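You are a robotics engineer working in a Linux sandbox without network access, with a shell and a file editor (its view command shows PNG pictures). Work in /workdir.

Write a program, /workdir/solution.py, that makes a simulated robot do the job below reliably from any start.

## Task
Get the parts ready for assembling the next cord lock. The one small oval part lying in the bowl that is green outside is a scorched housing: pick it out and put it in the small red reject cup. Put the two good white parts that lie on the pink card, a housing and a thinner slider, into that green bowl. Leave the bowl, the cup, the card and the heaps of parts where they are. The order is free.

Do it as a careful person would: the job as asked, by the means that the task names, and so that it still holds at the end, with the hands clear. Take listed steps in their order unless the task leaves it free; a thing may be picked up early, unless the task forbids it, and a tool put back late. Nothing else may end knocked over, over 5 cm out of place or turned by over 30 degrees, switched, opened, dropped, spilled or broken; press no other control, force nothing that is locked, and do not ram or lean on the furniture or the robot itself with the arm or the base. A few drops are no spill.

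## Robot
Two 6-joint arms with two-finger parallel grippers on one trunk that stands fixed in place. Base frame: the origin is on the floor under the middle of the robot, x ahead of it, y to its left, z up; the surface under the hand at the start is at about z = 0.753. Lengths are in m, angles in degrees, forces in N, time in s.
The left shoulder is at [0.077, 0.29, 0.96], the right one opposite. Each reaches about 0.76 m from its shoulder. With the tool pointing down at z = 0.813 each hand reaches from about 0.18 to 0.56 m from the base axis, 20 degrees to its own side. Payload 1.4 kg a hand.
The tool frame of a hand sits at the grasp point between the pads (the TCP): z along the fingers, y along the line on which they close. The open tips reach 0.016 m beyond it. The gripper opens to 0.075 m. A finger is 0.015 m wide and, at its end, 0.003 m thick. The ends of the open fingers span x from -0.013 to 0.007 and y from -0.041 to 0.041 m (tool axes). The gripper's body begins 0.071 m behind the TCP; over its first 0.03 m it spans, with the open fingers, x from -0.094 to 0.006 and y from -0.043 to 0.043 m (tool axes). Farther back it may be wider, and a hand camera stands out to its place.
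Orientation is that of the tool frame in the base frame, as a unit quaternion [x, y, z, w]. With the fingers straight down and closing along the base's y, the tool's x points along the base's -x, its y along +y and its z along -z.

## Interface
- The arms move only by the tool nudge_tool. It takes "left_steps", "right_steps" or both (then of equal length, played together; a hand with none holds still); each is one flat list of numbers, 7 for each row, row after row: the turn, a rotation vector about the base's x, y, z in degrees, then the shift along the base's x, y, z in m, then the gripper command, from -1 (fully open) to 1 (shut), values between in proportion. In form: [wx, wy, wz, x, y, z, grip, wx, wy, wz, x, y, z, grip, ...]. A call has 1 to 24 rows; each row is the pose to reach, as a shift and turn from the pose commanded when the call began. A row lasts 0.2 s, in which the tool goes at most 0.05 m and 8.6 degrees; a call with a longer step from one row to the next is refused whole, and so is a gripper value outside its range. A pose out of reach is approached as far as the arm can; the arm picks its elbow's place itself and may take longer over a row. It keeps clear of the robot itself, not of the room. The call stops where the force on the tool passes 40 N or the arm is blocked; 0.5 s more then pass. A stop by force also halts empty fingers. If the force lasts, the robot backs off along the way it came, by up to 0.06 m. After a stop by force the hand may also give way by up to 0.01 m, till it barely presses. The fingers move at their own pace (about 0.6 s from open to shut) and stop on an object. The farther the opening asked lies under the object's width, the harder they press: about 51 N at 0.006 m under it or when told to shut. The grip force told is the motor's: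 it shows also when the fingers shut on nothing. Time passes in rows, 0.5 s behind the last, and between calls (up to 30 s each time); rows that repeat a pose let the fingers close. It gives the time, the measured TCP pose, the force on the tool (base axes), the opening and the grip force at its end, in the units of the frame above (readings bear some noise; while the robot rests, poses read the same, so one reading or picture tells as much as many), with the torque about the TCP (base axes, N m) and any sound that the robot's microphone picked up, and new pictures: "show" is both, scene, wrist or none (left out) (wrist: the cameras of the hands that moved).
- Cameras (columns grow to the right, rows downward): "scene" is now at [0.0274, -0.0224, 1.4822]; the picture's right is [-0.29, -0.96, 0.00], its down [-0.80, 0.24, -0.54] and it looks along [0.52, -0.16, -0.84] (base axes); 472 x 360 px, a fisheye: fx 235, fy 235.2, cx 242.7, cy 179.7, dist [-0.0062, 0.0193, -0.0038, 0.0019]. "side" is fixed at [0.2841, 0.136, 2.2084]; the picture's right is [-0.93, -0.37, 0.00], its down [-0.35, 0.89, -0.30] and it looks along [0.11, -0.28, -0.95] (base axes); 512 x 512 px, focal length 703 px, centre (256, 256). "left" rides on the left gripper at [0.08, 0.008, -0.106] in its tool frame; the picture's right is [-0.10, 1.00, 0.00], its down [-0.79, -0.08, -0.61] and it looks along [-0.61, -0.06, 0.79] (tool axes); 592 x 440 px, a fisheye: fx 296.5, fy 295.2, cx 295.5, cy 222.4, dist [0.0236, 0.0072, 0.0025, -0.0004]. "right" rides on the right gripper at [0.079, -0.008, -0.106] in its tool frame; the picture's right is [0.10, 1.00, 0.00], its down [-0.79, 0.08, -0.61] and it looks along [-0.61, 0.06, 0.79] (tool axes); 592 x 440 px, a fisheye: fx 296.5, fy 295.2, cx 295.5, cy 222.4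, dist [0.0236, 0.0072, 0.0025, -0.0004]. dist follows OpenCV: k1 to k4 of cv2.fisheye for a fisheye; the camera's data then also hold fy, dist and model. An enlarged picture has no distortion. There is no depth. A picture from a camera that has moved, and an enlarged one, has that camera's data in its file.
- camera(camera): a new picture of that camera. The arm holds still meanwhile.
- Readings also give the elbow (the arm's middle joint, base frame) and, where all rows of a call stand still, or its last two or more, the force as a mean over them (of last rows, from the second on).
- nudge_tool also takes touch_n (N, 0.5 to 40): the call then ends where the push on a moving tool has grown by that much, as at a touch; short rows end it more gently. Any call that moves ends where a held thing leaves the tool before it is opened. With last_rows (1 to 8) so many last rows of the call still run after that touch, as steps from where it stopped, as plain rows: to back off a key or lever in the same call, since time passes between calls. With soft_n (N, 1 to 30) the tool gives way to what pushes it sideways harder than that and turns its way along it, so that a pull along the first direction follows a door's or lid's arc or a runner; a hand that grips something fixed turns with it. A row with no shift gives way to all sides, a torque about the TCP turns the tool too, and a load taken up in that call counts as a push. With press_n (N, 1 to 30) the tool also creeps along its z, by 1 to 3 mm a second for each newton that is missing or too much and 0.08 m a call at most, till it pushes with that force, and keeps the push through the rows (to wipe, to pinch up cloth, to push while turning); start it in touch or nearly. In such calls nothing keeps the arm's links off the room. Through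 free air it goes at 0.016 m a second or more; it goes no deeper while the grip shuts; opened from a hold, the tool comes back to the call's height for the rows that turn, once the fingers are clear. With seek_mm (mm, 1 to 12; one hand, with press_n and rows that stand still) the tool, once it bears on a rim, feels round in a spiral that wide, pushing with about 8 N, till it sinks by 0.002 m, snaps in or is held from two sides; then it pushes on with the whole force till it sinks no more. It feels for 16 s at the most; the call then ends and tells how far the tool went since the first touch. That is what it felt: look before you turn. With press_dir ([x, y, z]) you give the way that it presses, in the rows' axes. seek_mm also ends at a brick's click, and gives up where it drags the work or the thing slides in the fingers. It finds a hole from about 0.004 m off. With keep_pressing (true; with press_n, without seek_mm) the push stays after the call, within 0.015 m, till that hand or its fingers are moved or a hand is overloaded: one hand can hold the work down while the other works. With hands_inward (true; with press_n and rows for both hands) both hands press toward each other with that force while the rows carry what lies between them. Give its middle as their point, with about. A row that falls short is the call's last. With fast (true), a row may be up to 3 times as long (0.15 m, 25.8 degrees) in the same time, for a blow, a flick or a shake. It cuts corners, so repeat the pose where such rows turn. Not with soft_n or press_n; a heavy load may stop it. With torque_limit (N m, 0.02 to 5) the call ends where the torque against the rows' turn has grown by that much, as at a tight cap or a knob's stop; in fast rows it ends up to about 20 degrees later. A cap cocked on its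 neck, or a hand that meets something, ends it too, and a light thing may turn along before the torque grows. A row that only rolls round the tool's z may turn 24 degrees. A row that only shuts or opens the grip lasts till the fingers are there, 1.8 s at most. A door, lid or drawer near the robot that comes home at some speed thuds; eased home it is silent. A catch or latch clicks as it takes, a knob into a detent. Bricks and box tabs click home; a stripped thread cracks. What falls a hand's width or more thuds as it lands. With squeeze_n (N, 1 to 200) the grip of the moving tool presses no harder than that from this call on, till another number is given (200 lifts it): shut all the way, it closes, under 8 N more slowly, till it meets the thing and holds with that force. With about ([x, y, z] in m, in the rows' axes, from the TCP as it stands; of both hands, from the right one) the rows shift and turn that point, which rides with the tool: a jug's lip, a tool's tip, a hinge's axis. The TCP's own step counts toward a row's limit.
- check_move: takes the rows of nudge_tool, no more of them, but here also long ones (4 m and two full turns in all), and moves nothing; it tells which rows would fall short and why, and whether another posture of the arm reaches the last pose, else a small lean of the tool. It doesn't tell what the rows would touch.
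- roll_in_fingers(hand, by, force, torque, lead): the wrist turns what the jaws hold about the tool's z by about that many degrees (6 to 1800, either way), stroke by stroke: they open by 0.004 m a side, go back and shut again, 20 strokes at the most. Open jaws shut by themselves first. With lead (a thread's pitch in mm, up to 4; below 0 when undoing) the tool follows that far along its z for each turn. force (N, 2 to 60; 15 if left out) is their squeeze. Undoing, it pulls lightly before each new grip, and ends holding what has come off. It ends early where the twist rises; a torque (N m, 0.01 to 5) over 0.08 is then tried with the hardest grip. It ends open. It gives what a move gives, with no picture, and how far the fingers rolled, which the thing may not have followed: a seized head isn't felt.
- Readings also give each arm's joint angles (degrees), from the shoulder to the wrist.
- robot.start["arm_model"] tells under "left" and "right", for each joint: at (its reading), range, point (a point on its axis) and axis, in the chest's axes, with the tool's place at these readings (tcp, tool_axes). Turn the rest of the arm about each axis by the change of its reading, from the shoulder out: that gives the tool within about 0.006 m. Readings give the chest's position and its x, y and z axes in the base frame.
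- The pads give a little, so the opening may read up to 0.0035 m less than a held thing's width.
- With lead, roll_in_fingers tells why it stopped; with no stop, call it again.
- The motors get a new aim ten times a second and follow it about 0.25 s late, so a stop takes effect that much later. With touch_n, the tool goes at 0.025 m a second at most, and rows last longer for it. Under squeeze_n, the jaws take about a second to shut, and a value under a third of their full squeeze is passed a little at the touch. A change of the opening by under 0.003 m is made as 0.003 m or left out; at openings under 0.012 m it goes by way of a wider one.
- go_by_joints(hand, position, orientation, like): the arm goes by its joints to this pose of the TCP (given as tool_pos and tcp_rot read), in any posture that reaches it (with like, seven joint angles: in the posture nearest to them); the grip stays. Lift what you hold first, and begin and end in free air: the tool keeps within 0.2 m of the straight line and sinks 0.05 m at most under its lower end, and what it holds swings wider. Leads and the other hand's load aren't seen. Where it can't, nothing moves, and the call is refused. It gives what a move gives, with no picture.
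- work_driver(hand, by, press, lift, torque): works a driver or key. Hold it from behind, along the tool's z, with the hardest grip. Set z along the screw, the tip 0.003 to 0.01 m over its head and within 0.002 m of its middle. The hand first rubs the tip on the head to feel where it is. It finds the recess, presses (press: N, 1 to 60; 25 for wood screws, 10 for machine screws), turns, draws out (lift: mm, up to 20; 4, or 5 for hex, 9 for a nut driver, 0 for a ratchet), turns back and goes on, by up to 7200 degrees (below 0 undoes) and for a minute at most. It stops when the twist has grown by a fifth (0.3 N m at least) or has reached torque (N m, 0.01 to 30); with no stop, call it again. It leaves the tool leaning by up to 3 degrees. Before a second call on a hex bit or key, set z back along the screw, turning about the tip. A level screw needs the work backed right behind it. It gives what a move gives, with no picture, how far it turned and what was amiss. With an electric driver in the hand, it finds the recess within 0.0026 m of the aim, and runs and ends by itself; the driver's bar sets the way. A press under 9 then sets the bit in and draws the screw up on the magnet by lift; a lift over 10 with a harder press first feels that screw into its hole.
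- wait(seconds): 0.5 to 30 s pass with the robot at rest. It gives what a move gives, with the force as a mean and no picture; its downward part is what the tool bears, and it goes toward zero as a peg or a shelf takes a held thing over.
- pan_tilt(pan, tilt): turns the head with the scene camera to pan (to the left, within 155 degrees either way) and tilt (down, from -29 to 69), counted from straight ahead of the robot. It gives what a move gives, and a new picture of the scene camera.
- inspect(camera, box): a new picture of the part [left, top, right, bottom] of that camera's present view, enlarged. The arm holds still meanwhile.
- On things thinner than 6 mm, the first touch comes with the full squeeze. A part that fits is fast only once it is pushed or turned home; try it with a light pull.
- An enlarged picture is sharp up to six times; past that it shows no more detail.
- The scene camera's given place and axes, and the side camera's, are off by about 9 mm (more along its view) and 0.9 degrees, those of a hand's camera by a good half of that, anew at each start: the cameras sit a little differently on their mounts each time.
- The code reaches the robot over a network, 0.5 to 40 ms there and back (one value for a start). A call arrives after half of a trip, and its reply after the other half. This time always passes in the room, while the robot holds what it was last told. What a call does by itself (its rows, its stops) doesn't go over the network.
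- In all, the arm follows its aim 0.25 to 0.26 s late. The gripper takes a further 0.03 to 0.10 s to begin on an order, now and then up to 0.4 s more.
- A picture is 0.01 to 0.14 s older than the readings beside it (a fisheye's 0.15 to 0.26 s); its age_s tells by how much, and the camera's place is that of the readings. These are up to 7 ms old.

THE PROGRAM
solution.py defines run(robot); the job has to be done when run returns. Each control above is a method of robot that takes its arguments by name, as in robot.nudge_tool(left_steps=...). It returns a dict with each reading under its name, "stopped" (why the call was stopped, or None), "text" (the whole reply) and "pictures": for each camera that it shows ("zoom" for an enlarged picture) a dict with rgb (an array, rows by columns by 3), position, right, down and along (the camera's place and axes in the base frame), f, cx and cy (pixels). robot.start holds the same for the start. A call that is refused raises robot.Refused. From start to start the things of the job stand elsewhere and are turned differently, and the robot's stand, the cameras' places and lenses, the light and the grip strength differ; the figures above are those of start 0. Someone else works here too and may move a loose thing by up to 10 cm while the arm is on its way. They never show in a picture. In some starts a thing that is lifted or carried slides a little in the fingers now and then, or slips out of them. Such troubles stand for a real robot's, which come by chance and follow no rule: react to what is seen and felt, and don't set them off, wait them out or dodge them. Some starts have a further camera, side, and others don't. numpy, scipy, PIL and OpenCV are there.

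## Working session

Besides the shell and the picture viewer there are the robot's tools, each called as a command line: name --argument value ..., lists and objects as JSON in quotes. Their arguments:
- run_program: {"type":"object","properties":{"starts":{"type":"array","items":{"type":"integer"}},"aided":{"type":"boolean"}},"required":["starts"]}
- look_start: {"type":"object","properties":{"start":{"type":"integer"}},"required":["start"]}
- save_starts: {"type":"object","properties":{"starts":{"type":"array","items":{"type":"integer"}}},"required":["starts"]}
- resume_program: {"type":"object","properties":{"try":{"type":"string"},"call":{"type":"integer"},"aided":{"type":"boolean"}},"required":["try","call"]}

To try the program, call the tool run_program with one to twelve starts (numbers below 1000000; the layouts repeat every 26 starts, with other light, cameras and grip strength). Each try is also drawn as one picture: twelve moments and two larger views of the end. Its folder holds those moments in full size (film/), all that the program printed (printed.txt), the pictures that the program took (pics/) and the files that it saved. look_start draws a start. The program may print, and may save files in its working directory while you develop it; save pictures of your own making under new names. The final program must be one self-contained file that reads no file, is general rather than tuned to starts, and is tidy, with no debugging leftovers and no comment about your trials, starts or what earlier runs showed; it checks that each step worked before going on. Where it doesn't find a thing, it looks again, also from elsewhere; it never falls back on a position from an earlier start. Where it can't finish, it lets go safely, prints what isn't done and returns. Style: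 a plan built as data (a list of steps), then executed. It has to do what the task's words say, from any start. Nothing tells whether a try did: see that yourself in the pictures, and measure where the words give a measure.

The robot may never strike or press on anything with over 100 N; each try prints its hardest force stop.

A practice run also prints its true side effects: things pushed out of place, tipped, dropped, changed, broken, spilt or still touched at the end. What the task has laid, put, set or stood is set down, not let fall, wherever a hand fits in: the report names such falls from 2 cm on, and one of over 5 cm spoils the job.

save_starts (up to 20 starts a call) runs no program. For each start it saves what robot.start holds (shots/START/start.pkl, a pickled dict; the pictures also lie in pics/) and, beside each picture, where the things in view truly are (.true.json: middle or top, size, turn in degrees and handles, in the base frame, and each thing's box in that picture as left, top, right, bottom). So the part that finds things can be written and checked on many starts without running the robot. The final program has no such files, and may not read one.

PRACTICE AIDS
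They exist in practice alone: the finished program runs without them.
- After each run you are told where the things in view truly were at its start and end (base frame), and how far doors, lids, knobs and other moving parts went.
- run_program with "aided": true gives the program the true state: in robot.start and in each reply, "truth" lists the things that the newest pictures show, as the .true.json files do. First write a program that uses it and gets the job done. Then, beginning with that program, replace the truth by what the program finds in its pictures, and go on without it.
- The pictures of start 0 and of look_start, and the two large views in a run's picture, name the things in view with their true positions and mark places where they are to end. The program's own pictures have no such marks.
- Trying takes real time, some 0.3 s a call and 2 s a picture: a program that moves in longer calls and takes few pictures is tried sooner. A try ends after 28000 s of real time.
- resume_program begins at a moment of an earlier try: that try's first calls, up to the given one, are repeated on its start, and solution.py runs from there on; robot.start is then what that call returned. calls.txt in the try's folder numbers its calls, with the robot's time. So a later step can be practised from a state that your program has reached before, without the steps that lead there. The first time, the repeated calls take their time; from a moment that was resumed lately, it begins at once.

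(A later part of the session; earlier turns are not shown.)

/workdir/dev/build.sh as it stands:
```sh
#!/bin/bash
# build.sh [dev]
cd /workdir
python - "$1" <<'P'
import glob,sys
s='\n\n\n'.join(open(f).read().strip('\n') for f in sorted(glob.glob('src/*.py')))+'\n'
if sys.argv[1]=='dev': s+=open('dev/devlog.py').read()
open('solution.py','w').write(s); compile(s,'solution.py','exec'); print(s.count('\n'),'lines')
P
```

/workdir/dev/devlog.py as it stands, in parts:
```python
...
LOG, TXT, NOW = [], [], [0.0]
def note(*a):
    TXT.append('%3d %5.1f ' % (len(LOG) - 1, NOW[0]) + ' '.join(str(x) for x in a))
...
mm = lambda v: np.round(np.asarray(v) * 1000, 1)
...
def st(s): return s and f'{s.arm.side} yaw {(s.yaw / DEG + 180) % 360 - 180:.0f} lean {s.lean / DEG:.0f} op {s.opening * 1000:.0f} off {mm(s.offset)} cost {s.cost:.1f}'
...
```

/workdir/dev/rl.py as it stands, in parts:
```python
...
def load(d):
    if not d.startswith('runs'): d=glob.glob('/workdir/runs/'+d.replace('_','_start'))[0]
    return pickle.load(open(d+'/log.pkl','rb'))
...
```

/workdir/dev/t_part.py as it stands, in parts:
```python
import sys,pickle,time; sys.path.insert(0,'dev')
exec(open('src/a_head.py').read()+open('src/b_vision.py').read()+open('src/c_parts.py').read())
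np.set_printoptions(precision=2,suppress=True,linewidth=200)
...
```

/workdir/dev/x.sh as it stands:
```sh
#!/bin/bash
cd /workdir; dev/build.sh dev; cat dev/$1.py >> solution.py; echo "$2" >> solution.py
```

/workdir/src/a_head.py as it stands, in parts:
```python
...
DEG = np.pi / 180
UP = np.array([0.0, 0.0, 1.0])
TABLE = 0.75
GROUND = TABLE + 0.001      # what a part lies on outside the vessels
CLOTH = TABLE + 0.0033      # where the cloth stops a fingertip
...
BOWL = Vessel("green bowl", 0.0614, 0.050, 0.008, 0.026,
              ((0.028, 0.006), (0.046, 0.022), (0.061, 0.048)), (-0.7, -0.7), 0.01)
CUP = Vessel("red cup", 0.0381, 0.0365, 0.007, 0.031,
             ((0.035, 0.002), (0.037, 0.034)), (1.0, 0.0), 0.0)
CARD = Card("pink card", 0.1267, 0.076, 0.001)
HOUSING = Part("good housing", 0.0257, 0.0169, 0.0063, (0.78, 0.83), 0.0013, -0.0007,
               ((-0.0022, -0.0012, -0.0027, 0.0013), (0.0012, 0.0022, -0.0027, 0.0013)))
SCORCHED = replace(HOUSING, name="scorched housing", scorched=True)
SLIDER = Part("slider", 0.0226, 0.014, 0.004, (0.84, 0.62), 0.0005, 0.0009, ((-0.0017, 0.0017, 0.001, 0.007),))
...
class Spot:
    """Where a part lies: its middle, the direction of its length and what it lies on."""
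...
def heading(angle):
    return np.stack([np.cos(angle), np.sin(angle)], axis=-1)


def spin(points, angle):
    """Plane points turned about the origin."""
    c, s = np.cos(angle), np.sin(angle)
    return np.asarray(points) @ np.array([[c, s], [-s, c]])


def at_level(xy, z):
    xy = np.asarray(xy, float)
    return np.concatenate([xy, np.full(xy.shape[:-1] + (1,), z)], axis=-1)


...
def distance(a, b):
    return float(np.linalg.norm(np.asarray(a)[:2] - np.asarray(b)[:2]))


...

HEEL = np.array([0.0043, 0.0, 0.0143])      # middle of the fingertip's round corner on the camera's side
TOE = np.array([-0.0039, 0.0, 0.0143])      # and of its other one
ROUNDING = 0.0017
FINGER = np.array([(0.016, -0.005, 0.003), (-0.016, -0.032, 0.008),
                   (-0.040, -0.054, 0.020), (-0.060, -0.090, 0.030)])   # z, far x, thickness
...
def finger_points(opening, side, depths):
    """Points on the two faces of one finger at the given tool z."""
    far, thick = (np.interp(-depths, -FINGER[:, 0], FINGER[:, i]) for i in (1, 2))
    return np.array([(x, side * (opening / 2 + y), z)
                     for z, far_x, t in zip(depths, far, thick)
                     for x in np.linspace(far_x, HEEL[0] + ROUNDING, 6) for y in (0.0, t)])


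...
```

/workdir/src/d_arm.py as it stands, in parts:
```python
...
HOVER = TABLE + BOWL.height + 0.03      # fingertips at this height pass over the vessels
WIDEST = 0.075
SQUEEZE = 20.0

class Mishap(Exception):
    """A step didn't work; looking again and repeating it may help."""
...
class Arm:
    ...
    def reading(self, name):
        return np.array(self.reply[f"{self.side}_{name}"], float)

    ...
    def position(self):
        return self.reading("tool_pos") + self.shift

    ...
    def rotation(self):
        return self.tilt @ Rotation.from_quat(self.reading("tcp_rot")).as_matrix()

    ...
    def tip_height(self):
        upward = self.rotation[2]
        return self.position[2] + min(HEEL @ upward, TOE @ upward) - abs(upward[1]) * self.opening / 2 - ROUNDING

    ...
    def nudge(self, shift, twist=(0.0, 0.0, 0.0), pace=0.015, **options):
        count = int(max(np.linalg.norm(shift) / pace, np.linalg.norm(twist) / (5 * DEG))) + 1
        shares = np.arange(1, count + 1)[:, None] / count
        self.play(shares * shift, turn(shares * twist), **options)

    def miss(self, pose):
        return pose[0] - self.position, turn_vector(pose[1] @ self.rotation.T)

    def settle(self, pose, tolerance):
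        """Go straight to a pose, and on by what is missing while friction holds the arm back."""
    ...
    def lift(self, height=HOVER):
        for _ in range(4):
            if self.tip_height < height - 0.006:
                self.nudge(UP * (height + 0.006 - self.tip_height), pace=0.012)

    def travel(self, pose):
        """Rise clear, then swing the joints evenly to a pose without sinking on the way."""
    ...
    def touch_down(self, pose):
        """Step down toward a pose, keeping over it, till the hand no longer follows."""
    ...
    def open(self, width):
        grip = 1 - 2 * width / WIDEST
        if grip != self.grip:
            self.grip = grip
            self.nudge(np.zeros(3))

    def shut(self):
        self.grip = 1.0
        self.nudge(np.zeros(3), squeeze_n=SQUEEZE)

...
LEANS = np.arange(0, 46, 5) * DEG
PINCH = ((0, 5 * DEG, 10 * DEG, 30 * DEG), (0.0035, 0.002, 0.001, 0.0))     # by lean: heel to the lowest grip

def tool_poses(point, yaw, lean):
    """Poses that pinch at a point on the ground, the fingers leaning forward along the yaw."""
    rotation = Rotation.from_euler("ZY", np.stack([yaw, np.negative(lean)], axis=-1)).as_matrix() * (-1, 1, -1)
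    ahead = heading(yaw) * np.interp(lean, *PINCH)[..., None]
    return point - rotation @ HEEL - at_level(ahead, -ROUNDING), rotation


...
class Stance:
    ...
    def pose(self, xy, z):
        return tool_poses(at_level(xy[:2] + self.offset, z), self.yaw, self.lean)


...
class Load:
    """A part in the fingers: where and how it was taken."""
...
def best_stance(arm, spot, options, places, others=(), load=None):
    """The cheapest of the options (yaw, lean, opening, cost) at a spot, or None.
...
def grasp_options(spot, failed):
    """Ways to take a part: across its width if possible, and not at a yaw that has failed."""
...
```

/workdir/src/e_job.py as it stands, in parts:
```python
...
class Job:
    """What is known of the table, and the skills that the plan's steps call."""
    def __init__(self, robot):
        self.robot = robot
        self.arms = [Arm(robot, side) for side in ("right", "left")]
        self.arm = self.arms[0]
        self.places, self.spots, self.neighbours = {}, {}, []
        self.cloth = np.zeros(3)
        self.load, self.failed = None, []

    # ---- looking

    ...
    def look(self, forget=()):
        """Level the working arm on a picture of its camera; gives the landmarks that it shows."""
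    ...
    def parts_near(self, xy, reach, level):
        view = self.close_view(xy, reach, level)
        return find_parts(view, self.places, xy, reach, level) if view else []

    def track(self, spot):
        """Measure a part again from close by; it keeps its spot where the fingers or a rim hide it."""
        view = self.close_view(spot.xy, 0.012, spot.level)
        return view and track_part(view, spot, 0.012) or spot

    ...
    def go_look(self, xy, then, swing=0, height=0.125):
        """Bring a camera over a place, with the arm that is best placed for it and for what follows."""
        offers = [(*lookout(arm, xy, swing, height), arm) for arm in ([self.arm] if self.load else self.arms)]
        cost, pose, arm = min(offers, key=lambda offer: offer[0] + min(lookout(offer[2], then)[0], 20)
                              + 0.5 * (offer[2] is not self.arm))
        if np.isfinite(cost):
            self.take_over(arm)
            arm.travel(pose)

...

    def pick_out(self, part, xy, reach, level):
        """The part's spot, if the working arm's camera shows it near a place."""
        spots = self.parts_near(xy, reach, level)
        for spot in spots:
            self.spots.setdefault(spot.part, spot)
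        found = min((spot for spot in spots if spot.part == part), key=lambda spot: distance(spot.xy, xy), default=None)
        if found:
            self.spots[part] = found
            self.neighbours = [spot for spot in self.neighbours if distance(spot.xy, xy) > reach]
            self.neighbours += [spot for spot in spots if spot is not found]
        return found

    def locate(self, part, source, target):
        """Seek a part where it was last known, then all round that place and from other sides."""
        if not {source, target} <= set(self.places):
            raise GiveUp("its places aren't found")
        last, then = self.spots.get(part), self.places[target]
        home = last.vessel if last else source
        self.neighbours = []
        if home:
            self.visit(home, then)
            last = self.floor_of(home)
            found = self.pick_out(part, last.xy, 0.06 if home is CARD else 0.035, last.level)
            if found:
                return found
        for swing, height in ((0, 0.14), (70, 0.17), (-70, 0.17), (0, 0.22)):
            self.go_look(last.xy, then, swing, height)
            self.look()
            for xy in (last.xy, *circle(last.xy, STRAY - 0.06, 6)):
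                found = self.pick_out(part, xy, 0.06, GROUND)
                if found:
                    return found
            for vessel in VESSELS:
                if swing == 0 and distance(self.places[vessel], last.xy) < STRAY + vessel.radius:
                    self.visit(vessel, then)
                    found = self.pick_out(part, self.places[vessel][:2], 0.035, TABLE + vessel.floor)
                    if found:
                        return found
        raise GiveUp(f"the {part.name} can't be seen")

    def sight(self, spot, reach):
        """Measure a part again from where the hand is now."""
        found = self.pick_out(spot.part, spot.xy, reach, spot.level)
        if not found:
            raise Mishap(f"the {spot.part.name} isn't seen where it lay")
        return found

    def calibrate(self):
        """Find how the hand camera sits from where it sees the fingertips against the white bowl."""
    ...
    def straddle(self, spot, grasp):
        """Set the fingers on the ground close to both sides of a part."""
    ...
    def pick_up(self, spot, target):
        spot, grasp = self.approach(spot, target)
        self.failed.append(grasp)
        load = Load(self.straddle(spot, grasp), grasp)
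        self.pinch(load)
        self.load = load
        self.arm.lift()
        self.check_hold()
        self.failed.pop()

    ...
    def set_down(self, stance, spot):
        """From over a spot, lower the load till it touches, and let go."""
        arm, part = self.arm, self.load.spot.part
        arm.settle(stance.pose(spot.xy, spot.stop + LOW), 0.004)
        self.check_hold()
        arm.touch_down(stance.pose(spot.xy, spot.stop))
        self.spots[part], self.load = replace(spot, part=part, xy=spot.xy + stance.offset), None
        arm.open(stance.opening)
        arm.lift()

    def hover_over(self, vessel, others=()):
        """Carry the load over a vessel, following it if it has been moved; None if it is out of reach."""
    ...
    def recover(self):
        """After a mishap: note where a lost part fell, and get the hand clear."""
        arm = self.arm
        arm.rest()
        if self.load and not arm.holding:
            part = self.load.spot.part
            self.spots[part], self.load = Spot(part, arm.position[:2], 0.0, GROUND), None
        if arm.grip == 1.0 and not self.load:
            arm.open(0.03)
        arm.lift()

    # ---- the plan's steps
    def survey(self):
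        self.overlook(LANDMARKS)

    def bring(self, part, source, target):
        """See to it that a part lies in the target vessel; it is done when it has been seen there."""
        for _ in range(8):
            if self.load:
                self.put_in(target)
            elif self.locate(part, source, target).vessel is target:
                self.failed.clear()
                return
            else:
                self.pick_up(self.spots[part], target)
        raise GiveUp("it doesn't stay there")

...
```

View /workdir/dev/m1.png

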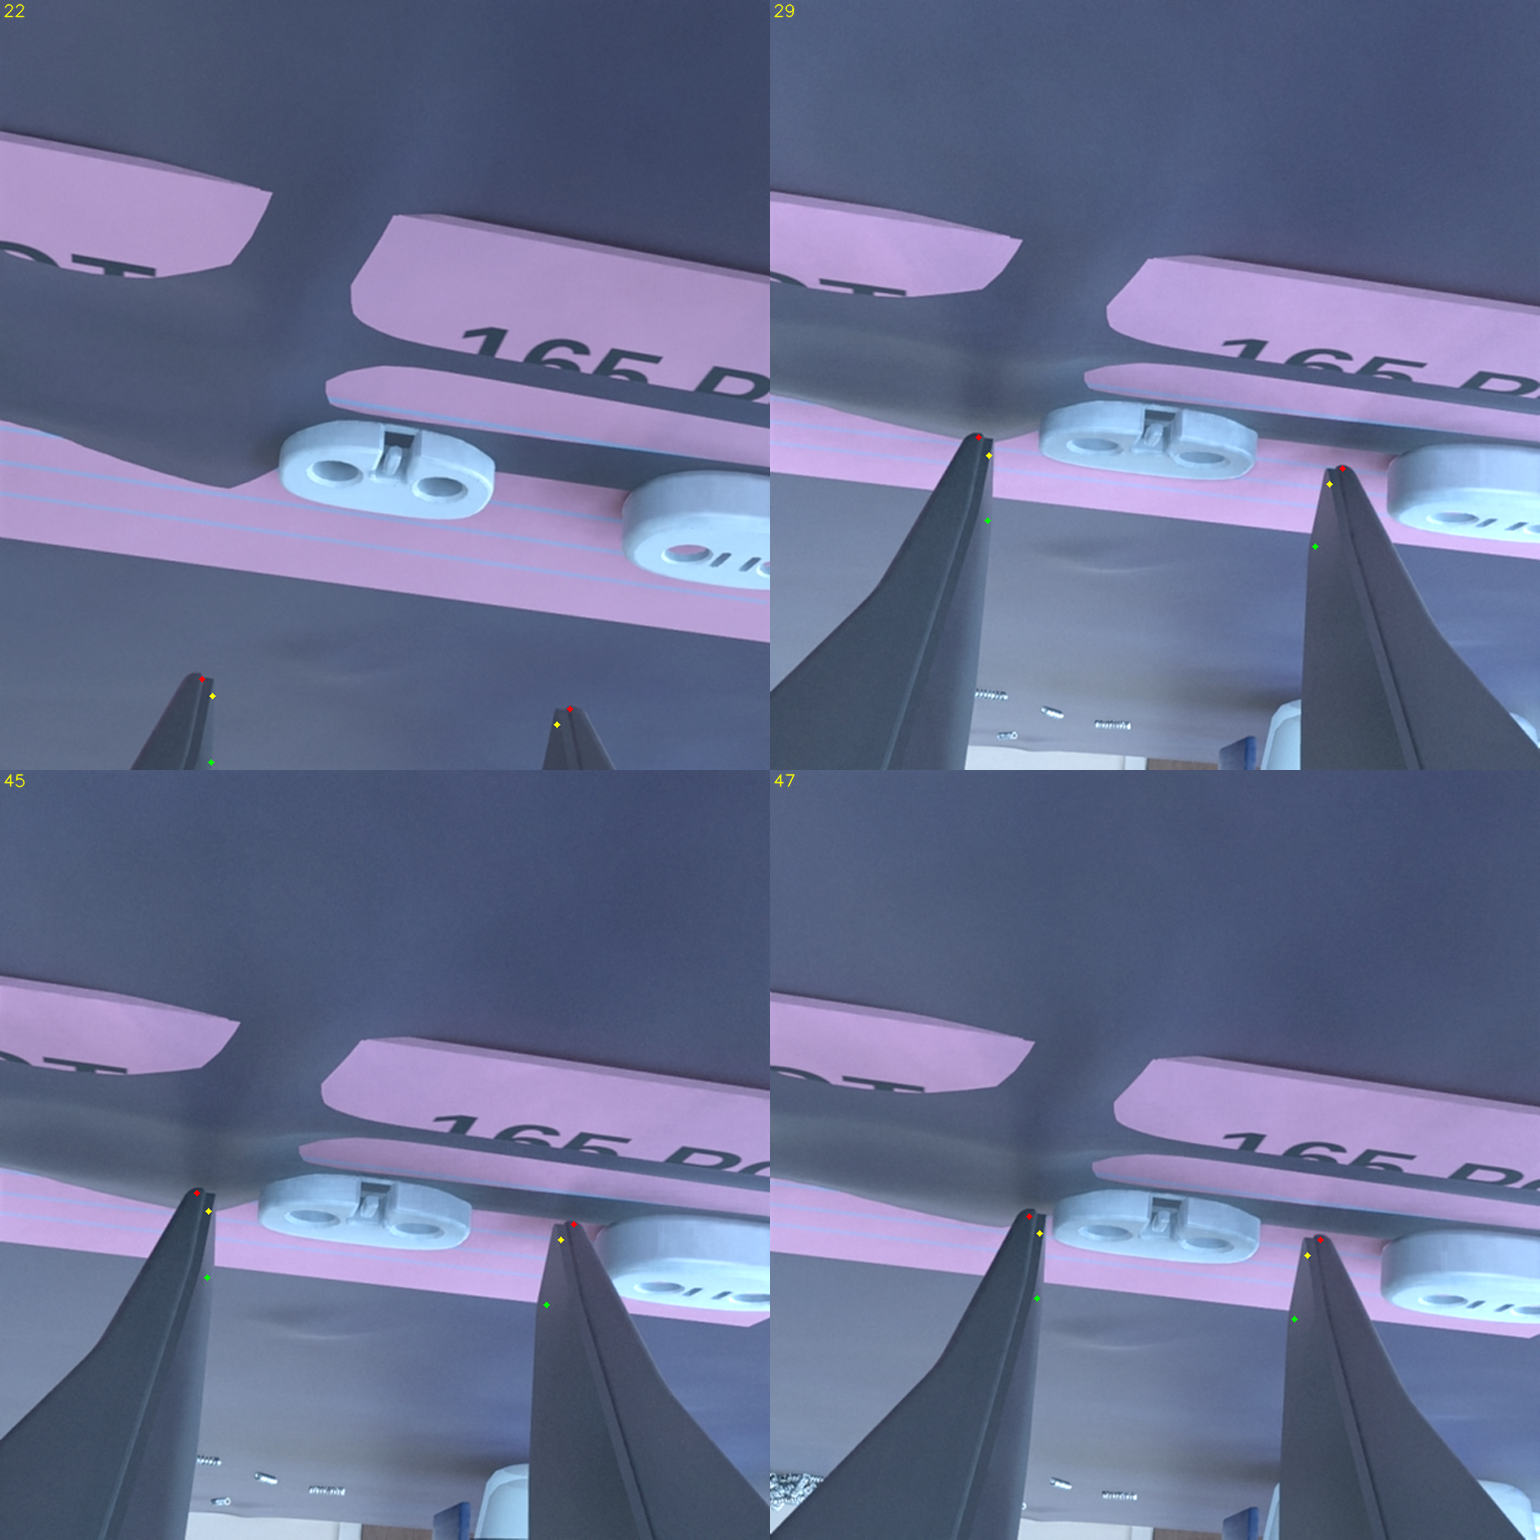

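```bash
cd /workdir && cat > dev/x_lean.py <<'P'

def rel(job, spot):
    a = job.arm
    return mm(spin(spot.xy - (a.position + a.rotation @ HEEL)[:2], -np.arctan2(*(-a.rotation[1::-1, 0]))))
def trial(job, lean, quarter, press, sq, ahead=0, where=(0, 0)):
    arm = job.arm
    spot = job.spots[SLIDER]
    if distance(spot.xy, job.places[CARD]) > 0.055: spot = replace(spot, level=TABLE)
    opts = [o for o in grasp_options(spot, []) if abs(o[1] - abs(lean) * DEG) < 0.01 and (o[2] > 0.035) == bool(quarter)]
    opts = [(y, lean * DEG, o, c) for y, l, o, c in opts]
    g = best_stance(arm, spot, opts, job.places, job.neighbours)
    if g is None: return print('no stance', lean, quarter)
    g = replace(g, offset=heading(g.yaw) * ahead / 1000)
    note('TRIAL', st(g))
    arm.open(g.opening)
    if np.linalg.norm(arm.miss(g.pose(spot.xy, spot.stop))[1]) > 12 * DEG or distance(arm.position, spot.xy) > 0.03 or arm.tip_height > HOVER - 0.02:
        arm.travel(g.pose(spot.xy, HOVER)); job.look(); spot = replace(job.sight(spot, 0.04), level=spot.level)
    n = len([t for t in TXT if 'TOUCH' in t])
    spot = job.straddle(spot, g); job.spots[SLIDER] = spot; load = Load(spot, g)
    out = [f'L{lean} q{quarter} p{press} sq{sq} a{ahead} n{len([t for t in TXT if "TOUCH" in t]) - n} at {np.round((spot.xy - job.places[CARD][:2]) * 1000)} rel {rel(job, spot)} roll {np.arcsin(arm.rotation[2, 1]) / DEG:.1f}']
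    try:
        z = arm.position[2]
        if press:
            arm.nudge(-UP * press / 1000); out.append('sank %.1f %s' % ((z - arm.position[2]) * 1000, rel(job, job.track(spot))))
        out.append('Fz %.0f' % arm.reading('contact_force')[2])
        if sq < 0: arm.open(load.width + sq / 1000)
        else: arm.grip = 1.0; arm.nudge(np.zeros(3), squeeze_n=sq)
        out.append('%.1f/%.1f' % (arm.opening * 1000, arm.reading('gripper_force')))
        t = job.track(spot); out.append('%s %.0f' % (rel(job, t), (t.yaw - spot.yaw) / DEG) if t is not spot else 'unseen')
        if arm.opening > 0.005 and arm.reading('gripper_force') > 0.8:
            arm.nudge(UP * (0.02 + press / 1000), pace=0.004); out.append('h%.0f %.1f' % ((arm.tip_height - CLOTH) * 1000, arm.opening * 1000))
            arm.lift(spot.stop + 0.02); out.append('up %.1f/%.1f' % (arm.opening * 1000, arm.reading('gripper_force')))
            arm.nudge(np.array([-0.02, 0.0, 0.0]), (0, 0, 0.15)); arm.nudge(np.array([0.02, 0.0, 0.0]), (0, 0, -0.15))
            arm.reply = job.robot.wait(seconds=10); out.append('moved %.1f/%.1f' % (arm.opening * 1000, arm.reading('gripper_force')))
            if arm.opening > 0.005 and arm.reading('gripper_force') > 0.8:
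                spot = replace(spot, xy=job.places[CARD][:2] + np.array(where) / 1000)
                arm.settle(g.pose(spot.xy, spot.stop + 0.015), 0.005)
                arm.touch_down(g.pose(spot.xy, spot.stop)); out.append('OK')
    except Mishap as e:
        out.append('LOST')
    print(' | '.join(out))
    arm.open(g.opening); arm.lift(spot.stop + 0.025)
    job.spots[SLIDER] = job.sight(spot, 0.03)
def _run(robot):
    job = Job(robot); job.survey(); job.go_look(job.places[CARD], job.places[CARD]); job.calibrate(); job.locate(SLIDER, CARD, CARD)
    for t in TRIALS[0 if job.places[CARD][0] < 0.6 else 1]:
        try: trial(job, *t)
        except Mishap as e: print(t, e); job.recover(); job.locate(SLIDER, CARD, CARD)
P
dev/x.sh x_lean "W=(-65,-25); TRIALS=[[(0,0,0,4,0,W),(0,0,0,2,0,W),(0,0,10,4,0,W),(10,0,0,2,0,W),(10,0,10,4,0,W),(0,1,0,2,0,W),(0,1,10,4,0,W),(20,0,0,2,0,W),(20,1,10,4,0,W),(-5,0,10,4,0,W),(0,0,10,-1,0,W),(0,0,25,4,0,W)],[(40,1,0,-1.5,6,(-5,0)),(40,1,0,-1.5,4,(-5,0)),(40,1,10,-1.5,4,(-5,0)),(40,1,0,-1.5,2,(-5,0)),(40,1,0,-1.5,8,(-5,0)),(40,1,0,-1.5,4,(-5,0)),(40,1,0,-1.5,6,(-5,0)),(40,1,10,-1.5,2,(-5,0)),(40,1,0,-1.5,0,(-5,0)),(45,1,0,-1.5,4,(-5,0))]]"
```

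```text
1467 lines
```

run_program --starts '[4,11]' --aided true

```text
start 4: the program ran to its end; ended at 624 s after 357 calls; force stops 1, the hardest at 58 N; side effects: none; picture: runs/017_start4/film.png
truly, at the start (base frame, m): scorched cord lock housing middle [0.38, 0.05, 0.761], turned 90.0 degrees; reject cup middle [0.33, -0.107, 0.768], turned -3.0 degrees; cord lock housing middle [0.48, -0.06, 0.754], turned 90.0 degrees; weighing bowl middle [0.38, 0.05, 0.775], turned 90.0 degrees; cord lock slider middle [0.481, -0.1, 0.753], turned 90.0 degrees; cord lock housing middle [0.72, -0.613, 0.768], turned 10.0 degrees; cord lock housing middle [0.695, -0.606, 0.766], turned -152.0 degrees; cord lock housing middle [0.709, -0.588, 0.769], turned 123.0 degrees; cord lock housing middle [0.733, -0.588, 0.767], turned 174.0 degrees; cord lock housing middle [0.692, -0.579, 0.765], turned 139.0 degrees; cord lock housing middle [0.662, -0.606, 0.759], turned -32.0 degrees; cord lock housing middle [0.714, -0.565, 0.77], turned 23.0 degrees; cord lock housing middle [0.702, -0.536, 0.757], turned -139.0 degrees; cord lock housing middle [0.692, -0.557, 0.76], turned 6.0 degrees; cord lock housing middle [0.675, -0.614, 0.768], turned 114.0 degrees; cord lock housing middle [0.709, -0.532, 0.763], turned -93.0 degrees
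truly, at the end (base frame, m): scorched cord lock housing middle [0.38, 0.05, 0.761], turned 90.0 degrees; reject cup middle [0.33, -0.107, 0.768], turned -3.0 degrees; cord lock housing middle [0.48, -0.06, 0.754], turned 90.0 degrees; weighing bowl middle [0.38, 0.05, 0.775], turned 90.0 degrees; cord lock slider middle [0.426, -0.134, 0.752], turned 94.0 degrees; cord lock housing middle [0.72, -0.613, 0.768], turned 10.0 degrees; cord lock housing middle [0.695, -0.606, 0.766], turned -152.0 degrees; cord lock housing middle [0.709, -0.588, 0.769], turned 123.0 degrees; cord lock housing middle [0.733, -0.588, 0.767], turned 174.0 degrees; cord lock housing middle [0.692, -0.579, 0.765], turned 139.0 degrees; cord lock housing middle [0.662, -0.606, 0.759], turned -32.0 degrees; cord lock housing middle [0.714, -0.565, 0.77], turned 23.0 degrees; cord lock housing middle [0.702, -0.536, 0.757], turned -139.0 degrees; cord lock housing middle [0.692, -0.557, 0.76], turned 6.0 degrees; cord lock housing middle [0.675, -0.614, 0.768], turned 114.0 degrees; cord lock housing middle [0.709, -0.532, 0.763], turned -93.0 degrees
L0 q0 p0 sq4 a0 n2 at [ 1. -0.] rel [ 1.1 -0.8] roll -0.5 | Fz 6 | 13.7/7.1 | [1.2 0.3] -1 | h2 13.7 | up 13.7/7.6 | moved 13.7/6.9 | OK
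L0 q0 p0 sq2 a0 n1 at [-64. -30.] rel [2.4 2.5] roll -0.5 | Fz 10 | 31.2/3.4 | [2.3 2.5] -0 | h2 0.0 | up 0.0/0.0 | moved 0.0/0.0
L0 q0 p10 sq4 a0 n1 at [-64. -29.] rel [2.6 2.4] roll -0.4 | sank 0.8 [2.  2.2] | Fz 13 | 28.1/2.7 | [2.  2.2] -0 | h3 8.0 | up 0.2/0.0 | moved 0.2/0.1
L10 q0 p0 sq2 a0 n1 at [-64. -28.] rel [-0.7  3.1] roll -0.8 | Fz 13 | 25.8/4.1 | [-0.7  3.1] -0 | h1 25.5 | up 0.4/0.1 | moved 0.4/0.1
L10 q0 p10 sq4 a0 n1 at [-65. -29.] rel [-0.3  3.7] roll -0.8 | sank 0.9 [-0.9  3.7] | Fz 16 | 25.5/3.5 | [-0.9  3.7] 0 | h2 12.5 | up 0.0/40.8 | moved 0.0/41.1
L0 q1 p0 sq2 a0 n1 at [-61. -27.] rel [5.3 1.8] roll -0.3 | Fz 9 | 30.8/3.6 | [5.3 1.8] 0 | h2 14.4 | up 0.0/0.1 | moved 0.0/0.0
L0 q1 p10 sq4 a0 n2 at [-62. -29.] rel [5.4 1.7] roll -0.3 | sank 0.7 [4.7 1.8] | Fz 14 | 29.8/5.5 | [4.7 1.8] 0 | h2 16.7 | up 0.0/17.3 | moved 0.0/17.1
L20 q0 p0 sq2 a0 n1 at [-60. -34.] rel [-1.3  1.5] roll -0.3 | Fz 10 | 30.6/3.8 | [-1.3  1.5] 0 | h1 30.0 | up 0.0/14.3 | moved 0.0/14.1
L20 q1 p10 sq4 a0 n2 at [-63. -33.] rel [1.6 2. ] roll -0.3 | sank 1.0 [0.6 2.2] | Fz 20 | 31.0/4.3 | [0.6 2.2] 0 | h2 7.2 | up 0.0/0.0 | moved 0.0/0.0
L-5 q0 p10 sq4 a0 n1 at [-57. -34.] rel [1.1 1.5] roll -0.3 | sank 0.7 [0.9 0.8] | Fz 11 | 27.0/4.3 | [0.9 0.8] -0 | h2 5.1 | up 0.0/19.4 | moved 0.0/19.4
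L0 q0 p10 sq-1 a0 n1 at [-57. -35.] rel [1.9 2.5] roll -0.5 | sank 0.8 [1.5 2.7] | Fz 16 | 27.7/2.6 | [1.5 2.7] 0 | h1 15.6 | LOST
L0 q0 p25 sq4 a0 n1 at [-54. -35.] rel [1.6 1. ] roll -0.6 | sank 1.8 [0.3 1.4] | Fz 21 | 22.4/5.5 | [0.4 1.6] 0 | h2 0.0 | up 0.0/0.0 | moved 0.0/0.0
robot s 624, calls 358, real s 749

start 11: the program ran to its end; ended at 207 s after 152 calls; force stops 0; side effects: none; picture: runs/017_start11/film.png
truly, at the start (base frame, m): scorched cord lock housing middle [0.53, 0.15, 0.761], turned 90.0 degrees; reject cup middle [0.442, -0.133, 0.768], turned 137.0 degrees; cord lock housing middle [0.63, 0.04, 0.754], turned 90.0 degrees; weighing bowl middle [0.53, 0.15, 0.775], turned 90.0 degrees; cord lock slider middle [0.631, 0.0, 0.753], turned 90.0 degrees; cord lock housing middle [0.87, -0.513, 0.768], turned 10.0 degrees; cord lock housing middle [0.845, -0.506, 0.766], turned -152.0 degrees; cord lock housing middle [0.87, -0.477, 0.763], turned 168.0 degrees; cord lock housing middle [0.859, -0.488, 0.769], turned 123.0 degrees; cord lock housing middle [0.883, -0.488, 0.767], turned 174.0 degrees; cord lock housing middle [0.842, -0.479, 0.765], turned 139.0 degrees; cord lock housing middle [0.812, -0.506, 0.759], turned -32.0 degrees; cord lock housing middle [0.864, -0.465, 0.77], turned 23.0 degrees; cord lock housing middle [0.825, -0.514, 0.768], turned 114.0 degrees; cord lock housing middle [0.859, -0.432, 0.763], turned -93.0 degrees; cord lock housing middle [0.874, -0.448, 0.776], turned 134.0 degrees
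truly, at the end (base frame, m): scorched cord lock housing middle [0.53, 0.15, 0.761], turned 90.0 degrees; reject cup middle [0.442, -0.133, 0.768], turned 137.0 degrees; cord lock housing middle [0.627, 0.041, 0.754], turned 87.0 degrees; weighing bowl middle [0.53, 0.15, 0.775], turned 90.0 degrees; cord lock slider middle [0.641, 0.006, 0.753], turned 90.0 degrees; cord lock housing middle [0.831, -0.471, 0.753], turned 145.0 degrees; cord lock housing middle [0.87, -0.513, 0.768], turned 10.0 degrees; cord lock housing middle [0.845, -0.506, 0.766], turned -152.0 degrees; cord lock housing middle [0.87, -0.477, 0.763], turned 168.0 degrees; cord lock housing middle [0.859, -0.488, 0.769], turned 123.0 degrees; cord lock housing middle [0.883, -0.488, 0.767], turned 174.0 degrees; cord lock housing middle [0.842, -0.479, 0.765], turned 139.0 degrees; cord lock housing middle [0.812, -0.506, 0.759], turned -32.0 degrees; cord lock housing middle [0.864, -0.465, 0.77], turned 23.0 degrees; cord lock housing middle [0.852, -0.436, 0.757], turned -139.0 degrees; cord lock housing middle [0.857, -0.453, 0.753], turned -58.0 degrees
L40 q1 p0 sq-1.5 a6 n1 at [-5. -1.] rel [-5.4 -0.2] roll -0.3 | Fz 3 | 22.1/5.5 | [-0.4  0.2] 0 | h3 22.1 | up 22.1/5.5 | moved 22.1/5.7 | OK
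no stance 40 1
no stance 40 1
no stance 40 1
no stance 40 1
no stance 40 1
no stance 40 1
no stance 40 1
no stance 40 1
L45 q1 p0 sq-1.5 a4 n5 at [0. 2.] rel [-8.1  0.2] roll 0.2 | Fz 6 | 22.2/6.3 | [-4.1 -0.2] -3 | h1 22.2 | up 22.2/6.1 | moved 22.2/6.0 | OK
robot s 207, calls 153, real s 285
```

```bash
cd /workdir && grep -n -B3 "force on" runs/017_start4/notes.txt | cut -c1-170; python - <<'P'
s=open('/workdir/dev/x_lean.py').read()
s=s.replace("""    if g is None: return print('no stance', lean, quarter)""","""    if g is None: g = best_stance(arm, spot, [(y, l + 5 * DEG, o, c) for y, l, o, c in opts], job.places, job.neighbours)
    if g is None: return print('no stance', lean, quarter)""")
s=s.replace("out = [f'L{lean} ","out = [f'L{g.lean / DEG:.0f} ")
s=s.replace("""                spot = replace(spot, xy=job.places[CARD][:2] + np.array(where) / 1000)
""","""                if job.places[CARD][0] > 0.6: arm.shut(); arm.reply = job.robot.wait(seconds=5); out.append('shut %.1f' % (arm.opening * 1000))
                spot = replace(spot, xy=job.places[CARD][:2] + np.array(where) / 1000)
""")
open('/workdir/dev/x_lean.py','w').write(s)
P
dev/x.sh x_lean "W=(-65,-25); V=(-8,-3); TRIALS=[[(0,0,0,-1.5,0,W),(0,0,0,-1.5,0,W),(0,0,0,-1,0,W),(0,0,-8,-1,0,W),(10,0,0,-1,0,W),(0,1,0,-1,0,W),(0,1,0,-1.5,0,W),(20,0,0,-1,0,W),(20,1,0,-1.5,2,W),(-5,0,0,-1,0,W),(5,0,0,-1,0,W),(0,0,0,-0.7,0,W),(30,1,0,-1,3,W)],[(40,1,0,-1.5,6,V),(40,1,0,-1.5,4,V),(40,1,0,-1.5,8,V),(40,1,0,-1.5,2,V),(40,1,0,-1.5,10,V),(40,1,0,-1.5,4,V),(40,1,0,-1.5,6,V),(45,1,0,-1.5,6,V),(40,1,0,-1.5,0,V),(45,1,0,-1.5,2,V)]]"
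```

```text
369-328 571.6    nudge [0. 0. 0.] got [0. 0. 0.] tw [0. 0. 0.] tip z 2.3 F [-4.2 -1.3 15.8] op 27.7
370-329 571.6 track slider@[ 418.8 -123.6] 95 - 1.84 from heel [1.5 2.7]
371-330 574.4    nudge [ 0.  0. 30.] got [ 0.2 -0.2  2.2] tw [0. 0. 0.] tip z 4.6 F [4.  3.6 6. ] op 15.6
372:331 575.2 !! play the right arm stopped: stopped in row 2 (right hand): the force on the tool passed its limit at 58 N (the readings are from after the stop); the com
1467 lines
```

run_program --starts '[4,11]' --aided true

```text
start 4: the program ran to its end; ended at 449 s after 337 calls; force stops 0; side effects: none; picture: runs/018_start4/film.png
truly, at the start (base frame, m): scorched cord lock housing middle [0.38, 0.05, 0.761], turned 90.0 degrees; reject cup middle [0.33, -0.107, 0.768], turned -3.0 degrees; cord lock housing middle [0.48, -0.06, 0.754], turned 90.0 degrees; weighing bowl middle [0.38, 0.05, 0.775], turned 90.0 degrees; cord lock slider middle [0.481, -0.1, 0.753], turned 90.0 degrees; cord lock housing middle [0.72, -0.613, 0.768], turned 10.0 degrees; cord lock housing middle [0.695, -0.606, 0.766], turned -152.0 degrees; cord lock housing middle [0.709, -0.588, 0.769], turned 123.0 degrees; cord lock housing middle [0.733, -0.588, 0.767], turned 174.0 degrees; cord lock housing middle [0.692, -0.579, 0.765], turned 139.0 degrees; cord lock housing middle [0.662, -0.606, 0.759], turned -32.0 degrees; cord lock housing middle [0.714, -0.565, 0.77], turned 23.0 degrees; cord lock housing middle [0.702, -0.536, 0.757], turned -139.0 degrees; cord lock housing middle [0.692, -0.557, 0.76], turned 6.0 degrees; cord lock housing middle [0.675, -0.614, 0.768], turned 114.0 degrees; cord lock housing middle [0.709, -0.532, 0.763], turned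 -93.0 degrees
truly, at the end (base frame, m): scorched cord lock housing middle [0.38, 0.05, 0.761], turned 90.0 degrees; reject cup middle [0.33, -0.107, 0.768], turned -3.0 degrees; cord lock housing middle [0.48, -0.06, 0.754], turned 90.0 degrees; weighing bowl middle [0.38, 0.05, 0.775], turned 90.0 degrees; cord lock slider middle [0.428, -0.133, 0.752], turned 98.0 degrees; cord lock housing middle [0.681, -0.571, 0.753], turned 145.0 degrees; cord lock housing middle [0.72, -0.613, 0.768], turned 10.0 degrees; cord lock housing middle [0.695, -0.606, 0.766], turned -152.0 degrees; cord lock housing middle [0.709, -0.588, 0.769], turned 123.0 degrees; cord lock housing middle [0.733, -0.588, 0.767], turned 174.0 degrees; cord lock housing middle [0.692, -0.579, 0.765], turned 139.0 degrees; cord lock housing middle [0.662, -0.606, 0.759], turned -32.0 degrees; cord lock housing middle [0.681, -0.626, 0.766], turned -59.0 degrees; cord lock housing middle [0.714, -0.565, 0.77], turned 23.0 degrees; cord lock housing middle [0.702, -0.536, 0.757], turned -139.0 degrees; cord lock housing middle [0.692, -0.557, 0.76], turned 6.0 degrees
L0 q0 p0 sq-1.5 a0 n1 at [1. 0.] rel [2.2 1.5] roll -0.4 | Fz 8 | 13.9/6.3 | [ 2.4 -0.1] -1 | h1 13.9 | up 13.9/6.7 | moved 13.9/6.8 | OK
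L0 q0 p0 sq-1.5 a0 n1 at [-63. -26.] rel [ 1.9 -0.7] roll -0.2 | Fz 12 | 13.9/6.8 | [2.  0.2] -0 | LOST
L0 q0 p0 sq-1 a0 n1 at [-65. -26.] rel [1.9 2.2] roll -0.2 | Fz 8 | 13.9/5.5 | [1.6 0.2] 0 | LOST
L0 q0 p-8 sq-1 a0 n1 at [-62. -26.] rel [3.2 1.9] roll -0.3 | sank -0.4 [3.5 2.1] | Fz 7 | 13.9/4.3 | [3.4 0.3] -0 | LOST
L10 q0 p0 sq-1 a0 n2 at [-57. -24.] rel [1.5 3. ] roll -1.1 | Fz 9 | 13.7/5.6 | [1.  0.4] 2 | LOST
L0 q1 p0 sq-1 a0 n1 at [-57. -23.] rel [2.8 2.4] roll -0.2 | Fz 10 | LOST
L0 q1 p0 sq-1.5 a0 n1 at [-56. -27.] rel [2.1 0.4] roll -0.2 | Fz 10 | LOST
L20 q0 p0 sq-1 a0 n1 at [-56. -29.] rel [-0.2  1.4] roll -0.3 | Fz 11 | 13.5/4.2 | [-0.5  1.2] 0 | h2 12.7 | up 12.7/0.0 | moved 12.7/0.0
L20 q1 p0 sq-1.5 a2 n1 at [-61. -32.] rel [-3.9  2.4] roll -0.4 | Fz 14 | 21.1/1.1 | [-5.4 -0.7] -1 | h2 21.1 | up 21.1/0.0 | moved 21.1/0.0
L-5 q0 p0 sq-1 a0 n1 at [-57. -34.] rel [4.1 1.1] roll -0.4 | Fz 10 | 13.7/3.2 | [3.8 0.1] -3 | h1 13.7 | up 13.1/0.0 | moved 13.1/0.0
L5 q0 p0 sq-1 a0 n1 at [-54. -33.] rel [0.4 2.3] roll -0.9 | Fz 8 | 12.9/0.2 | [0.8 0.2] 0
L0 q0 p0 sq-0.7 a0 n1 at [-52. -33.] rel [1.8 2.2] roll -0.6 | Fz 10 | LOST
L30 q1 p0 sq-1 a3 n2 at [-53. -31.] rel [-1.9  0.2] roll -0.5 | Fz 17 | 21.9/1.2 | [-6.2  0.3] -1 | h2 21.9 | up 21.7/0.1 | moved 21.7/0.1
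robot s 449, calls 338, real s 599

start 11: the program ran to its end; ended at 287 s after 209 calls; force stops 0; side effects: none; picture: runs/018_start11/film.png
truly, at the start (base frame, m): scorched cord lock housing middle [0.53, 0.15, 0.761], turned 90.0 degrees; reject cup middle [0.442, -0.133, 0.768], turned 137.0 degrees; cord lock housing middle [0.63, 0.04, 0.754], turned 90.0 degrees; weighing bowl middle [0.53, 0.15, 0.775], turned 90.0 degrees; cord lock slider middle [0.631, 0.0, 0.753], turned 90.0 degrees; cord lock housing middle [0.87, -0.513, 0.768], turned 10.0 degrees; cord lock housing middle [0.845, -0.506, 0.766], turned -152.0 degrees; cord lock housing middle [0.87, -0.477, 0.763], turned 168.0 degrees; cord lock housing middle [0.859, -0.488, 0.769], turned 123.0 degrees; cord lock housing middle [0.883, -0.488, 0.767], turned 174.0 degrees; cord lock housing middle [0.842, -0.479, 0.765], turned 139.0 degrees; cord lock housing middle [0.812, -0.506, 0.759], turned -32.0 degrees; cord lock housing middle [0.864, -0.465, 0.77], turned 23.0 degrees; cord lock housing middle [0.825, -0.514, 0.768], turned 114.0 degrees; cord lock housing middle [0.859, -0.432, 0.763], turned -93.0 degrees; cord lock housing middle [0.874, -0.448, 0.776], turned 134.0 degrees
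truly, at the end (base frame, m): scorched cord lock housing middle [0.53, 0.15, 0.761], turned 90.0 degrees; reject cup middle [0.442, -0.133, 0.768], turned 137.0 degrees; cord lock housing middle [0.63, 0.04, 0.754], turned 90.0 degrees; weighing bowl middle [0.53, 0.15, 0.775], turned 90.0 degrees; cord lock slider middle [0.648, 0.005, 0.753], turned 80.0 degrees; cord lock housing middle [0.831, -0.471, 0.753], turned 145.0 degrees; cord lock housing middle [0.87, -0.513, 0.768], turned 10.0 degrees; cord lock housing middle [0.845, -0.506, 0.766], turned -152.0 degrees; cord lock housing middle [0.87, -0.477, 0.763], turned 168.0 degrees; cord lock housing middle [0.859, -0.488, 0.769], turned 123.0 degrees; cord lock housing middle [0.883, -0.488, 0.767], turned 174.0 degrees; cord lock housing middle [0.842, -0.479, 0.765], turned 139.0 degrees; cord lock housing middle [0.812, -0.506, 0.759], turned -32.0 degrees; cord lock housing middle [0.864, -0.465, 0.77], turned 23.0 degrees; cord lock housing middle [0.852, -0.436, 0.757], turned -139.0 degrees; cord lock housing middle [0.857, -0.453, 0.753], turned -58.0 degrees
L40 q1 p0 sq-1.5 a6 n1 at [-23.  -5.] rel [-4.1 -0.2] roll -0.2 | Fz 6 | 22.1/6.4 | [-3.2  0.4] -1 | h1 22.1 | up 22.1/6.8 | moved 22.1/6.2 | shut 21.7 | OK
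no stance 40 1
no stance 40 1
no stance 40 1
no stance 40 1
no stance 40 1
no stance 40 1
L50 q1 p0 sq-1.5 a6 n4 at [10.  5.] rel [-4.3 -0.2] roll 0.1 | Fz 5 | 20.7/0.0 | unseen
no stance 40 1
L50 q1 p0 sq-1.5 a2 n4 at [11.  5.] rel [-3.4 -3. ] roll 0.0 | Fz 7 | 22.2/7.5 | unseen | h2 22.2 | up 22.2/7.1 | moved 22.2/7.4 | shut 21.8 | OK
robot s 287, calls 210, real s 393
```

```bash
cd /workdir && python - <<'P'
def sub(f,a,b,n=1):
    s=open(f).read(); assert s.count(a)>=1,(f,a); s=s.replace(a,b) if n==0 else s.replace(a,b,n); open(f,'w').write(s)
f='src/a_head.py'
sub(f,'''HEEL = np.array([0.0043, 0.0, 0.0143])      # middle of the fingertip's round corner on the camera's side
TOE = np.array([-0.0039, 0.0, 0.0143])      # and of its other one
ROUNDING = 0.0017
''','''HEEL = np.array([0.007, 0.0, 0.016])        # the fingertip's corner on the camera's side
TOE = np.array([-0.005, 0.0, 0.016])        # and its other one
''')
sub(f,'HEEL[0] + ROUNDING','HEEL[0]')
f='src/d_arm.py'
sub(f,' * self.opening / 2 - ROUNDING',' * self.opening / 2')
sub(f,'''PINCH = ((0, 5 * DEG, 10 * DEG, 30 * DEG), (0.0035, 0.002, 0.001, 0.0))     # by lean: heel to the lowest grip''',
 '''PINCH = (np.array([0, 5, 10, 20, 40]) * DEG, (0.006, 0.004, 0.003, 0.0015, 0.0))    # by lean: heel to the grip's middle''')
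sub(f,'at_level(ahead, -ROUNDING)','at_level(ahead, 0.0)')
sub(f,'SQUEEZE = 20.0','SQUEEZE = 12.0      # N, to hold a part\nSHOVE = 25.0        # N, to slide the fingertips over the ground')
sub(f,'''            self.grip = grip
            self.nudge(np.zeros(3))''','''            self.grip = grip
            self.nudge(np.zeros(3), squeeze_n=SHOVE)''')
f='src/e_job.py'
sub(f,'''        arm = self.arm
        arm.open(load.width - 0.002)
        arm.shut()
        if abs(arm.opening - (load.width - 0.0006)) > 0.001:
            raise Mishap(f"the fingers don't have the {load.spot.part.name} by its sides")
''','''        arm = self.arm
        for close in (lambda: arm.open(load.width - 0.002), arm.shut):
            close()
            if abs(arm.opening - load.width + 0.0003) > 0.001 or arm.reading("gripper_force") < 2:
                raise Mishap(f"the fingers don't have the {load.spot.part.name} by its sides")
''')
sub(f,'''        self.load, self.failed = None, []
''','''        self.load, self.failed = None, []
        self.taken, self.fallen, self.placed = set(), set(), set()
''')
sub(f,'''        spots = self.parts_near(xy, reach, level)
        for spot in spots:''','''        spots = [self.named(spot) for spot in self.parts_near(xy, reach, level)]
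        for spot in spots:''')
sub(f,'''    def pick_out(self''','''    def named(self, spot):
        """A spot whose housing is told by what has been moved so far, where that is surer than its looks."""
        if spot.part is HOUSING and spot.vessel is BOWL and not self.placed and HOUSING not in self.taken:
            return replace(spot, part=SCORCHED)
        if spot.part is SCORCHED and spot.vessel is not CUP and SCORCHED in self.placed:
            return replace(spot, part=HOUSING)
        return spot

    def pick_out(self''')
sub(f,'''        self.neighbours = []
        if home:
''','''        self.neighbours = []
        if last and distance(last.xy, self.arm.position) < 0.05 and self.arm.tip_height < HOVER + 0.03:
            self.look()
            found = self.pick_out(part, last.xy, 0.05, last.level)
            if found:
                return found
        if home:
''')
sub(f,"+ 0.5 * (offer[2] is not self.arm))","+ 1.5 * (offer[2] is not self.arm))")
sub(f,'''        self.load = load
        self.arm.lift()''','''        self.load = load
        self.taken.add(spot.part)
        self.arm.lift()''')
sub(f,'''        arm.open(stance.opening)
        arm.lift()

    def hover_over''','''        self.fallen.discard(part)
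        arm.open(stance.opening)
        arm.lift()

    def hover_over''')
sub(f,'''            self.spots[part], self.load = Spot(part, arm.position[:2], 0.0, GROUND), None
        if arm.grip == 1.0 and not self.load:
            arm.open(0.03)
''','''            self.spots[part], self.load = Spot(part, arm.position[:2], 0.0, GROUND), None
            self.fallen.add(part)
        if not self.load and arm.opening < 0.026:
            arm.open(0.03)
''')
sub(f,'''            elif self.locate(part, source, target).vessel is target:
                self.failed.clear()
                return
            else:
                self.pick_up(self.spots[part], target)''','''            elif self.locate(part, source, target).vessel is target and (part not in self.fallen or len(self.failed) > 2):
                self.placed.add(part)
                self.failed.clear()
                return
            else:
                self.pick_up(self.spots[part], target)''')
P
cat >> dev/devlog.py <<'P'
P
dev/build.sh dev; cat > dev/sn.sh <<'P'
#!/bin/bash
# short notes
for r in "$@"; do echo "== $r"; grep -vE "nudge|travel|TOUCH|feel|look |parts |track |-- " /workdir/runs/${r/_/_start}/notes.txt | cut -c1-170; done
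P
chmod +x dev/sn.sh
```

```text
1485 lines
```

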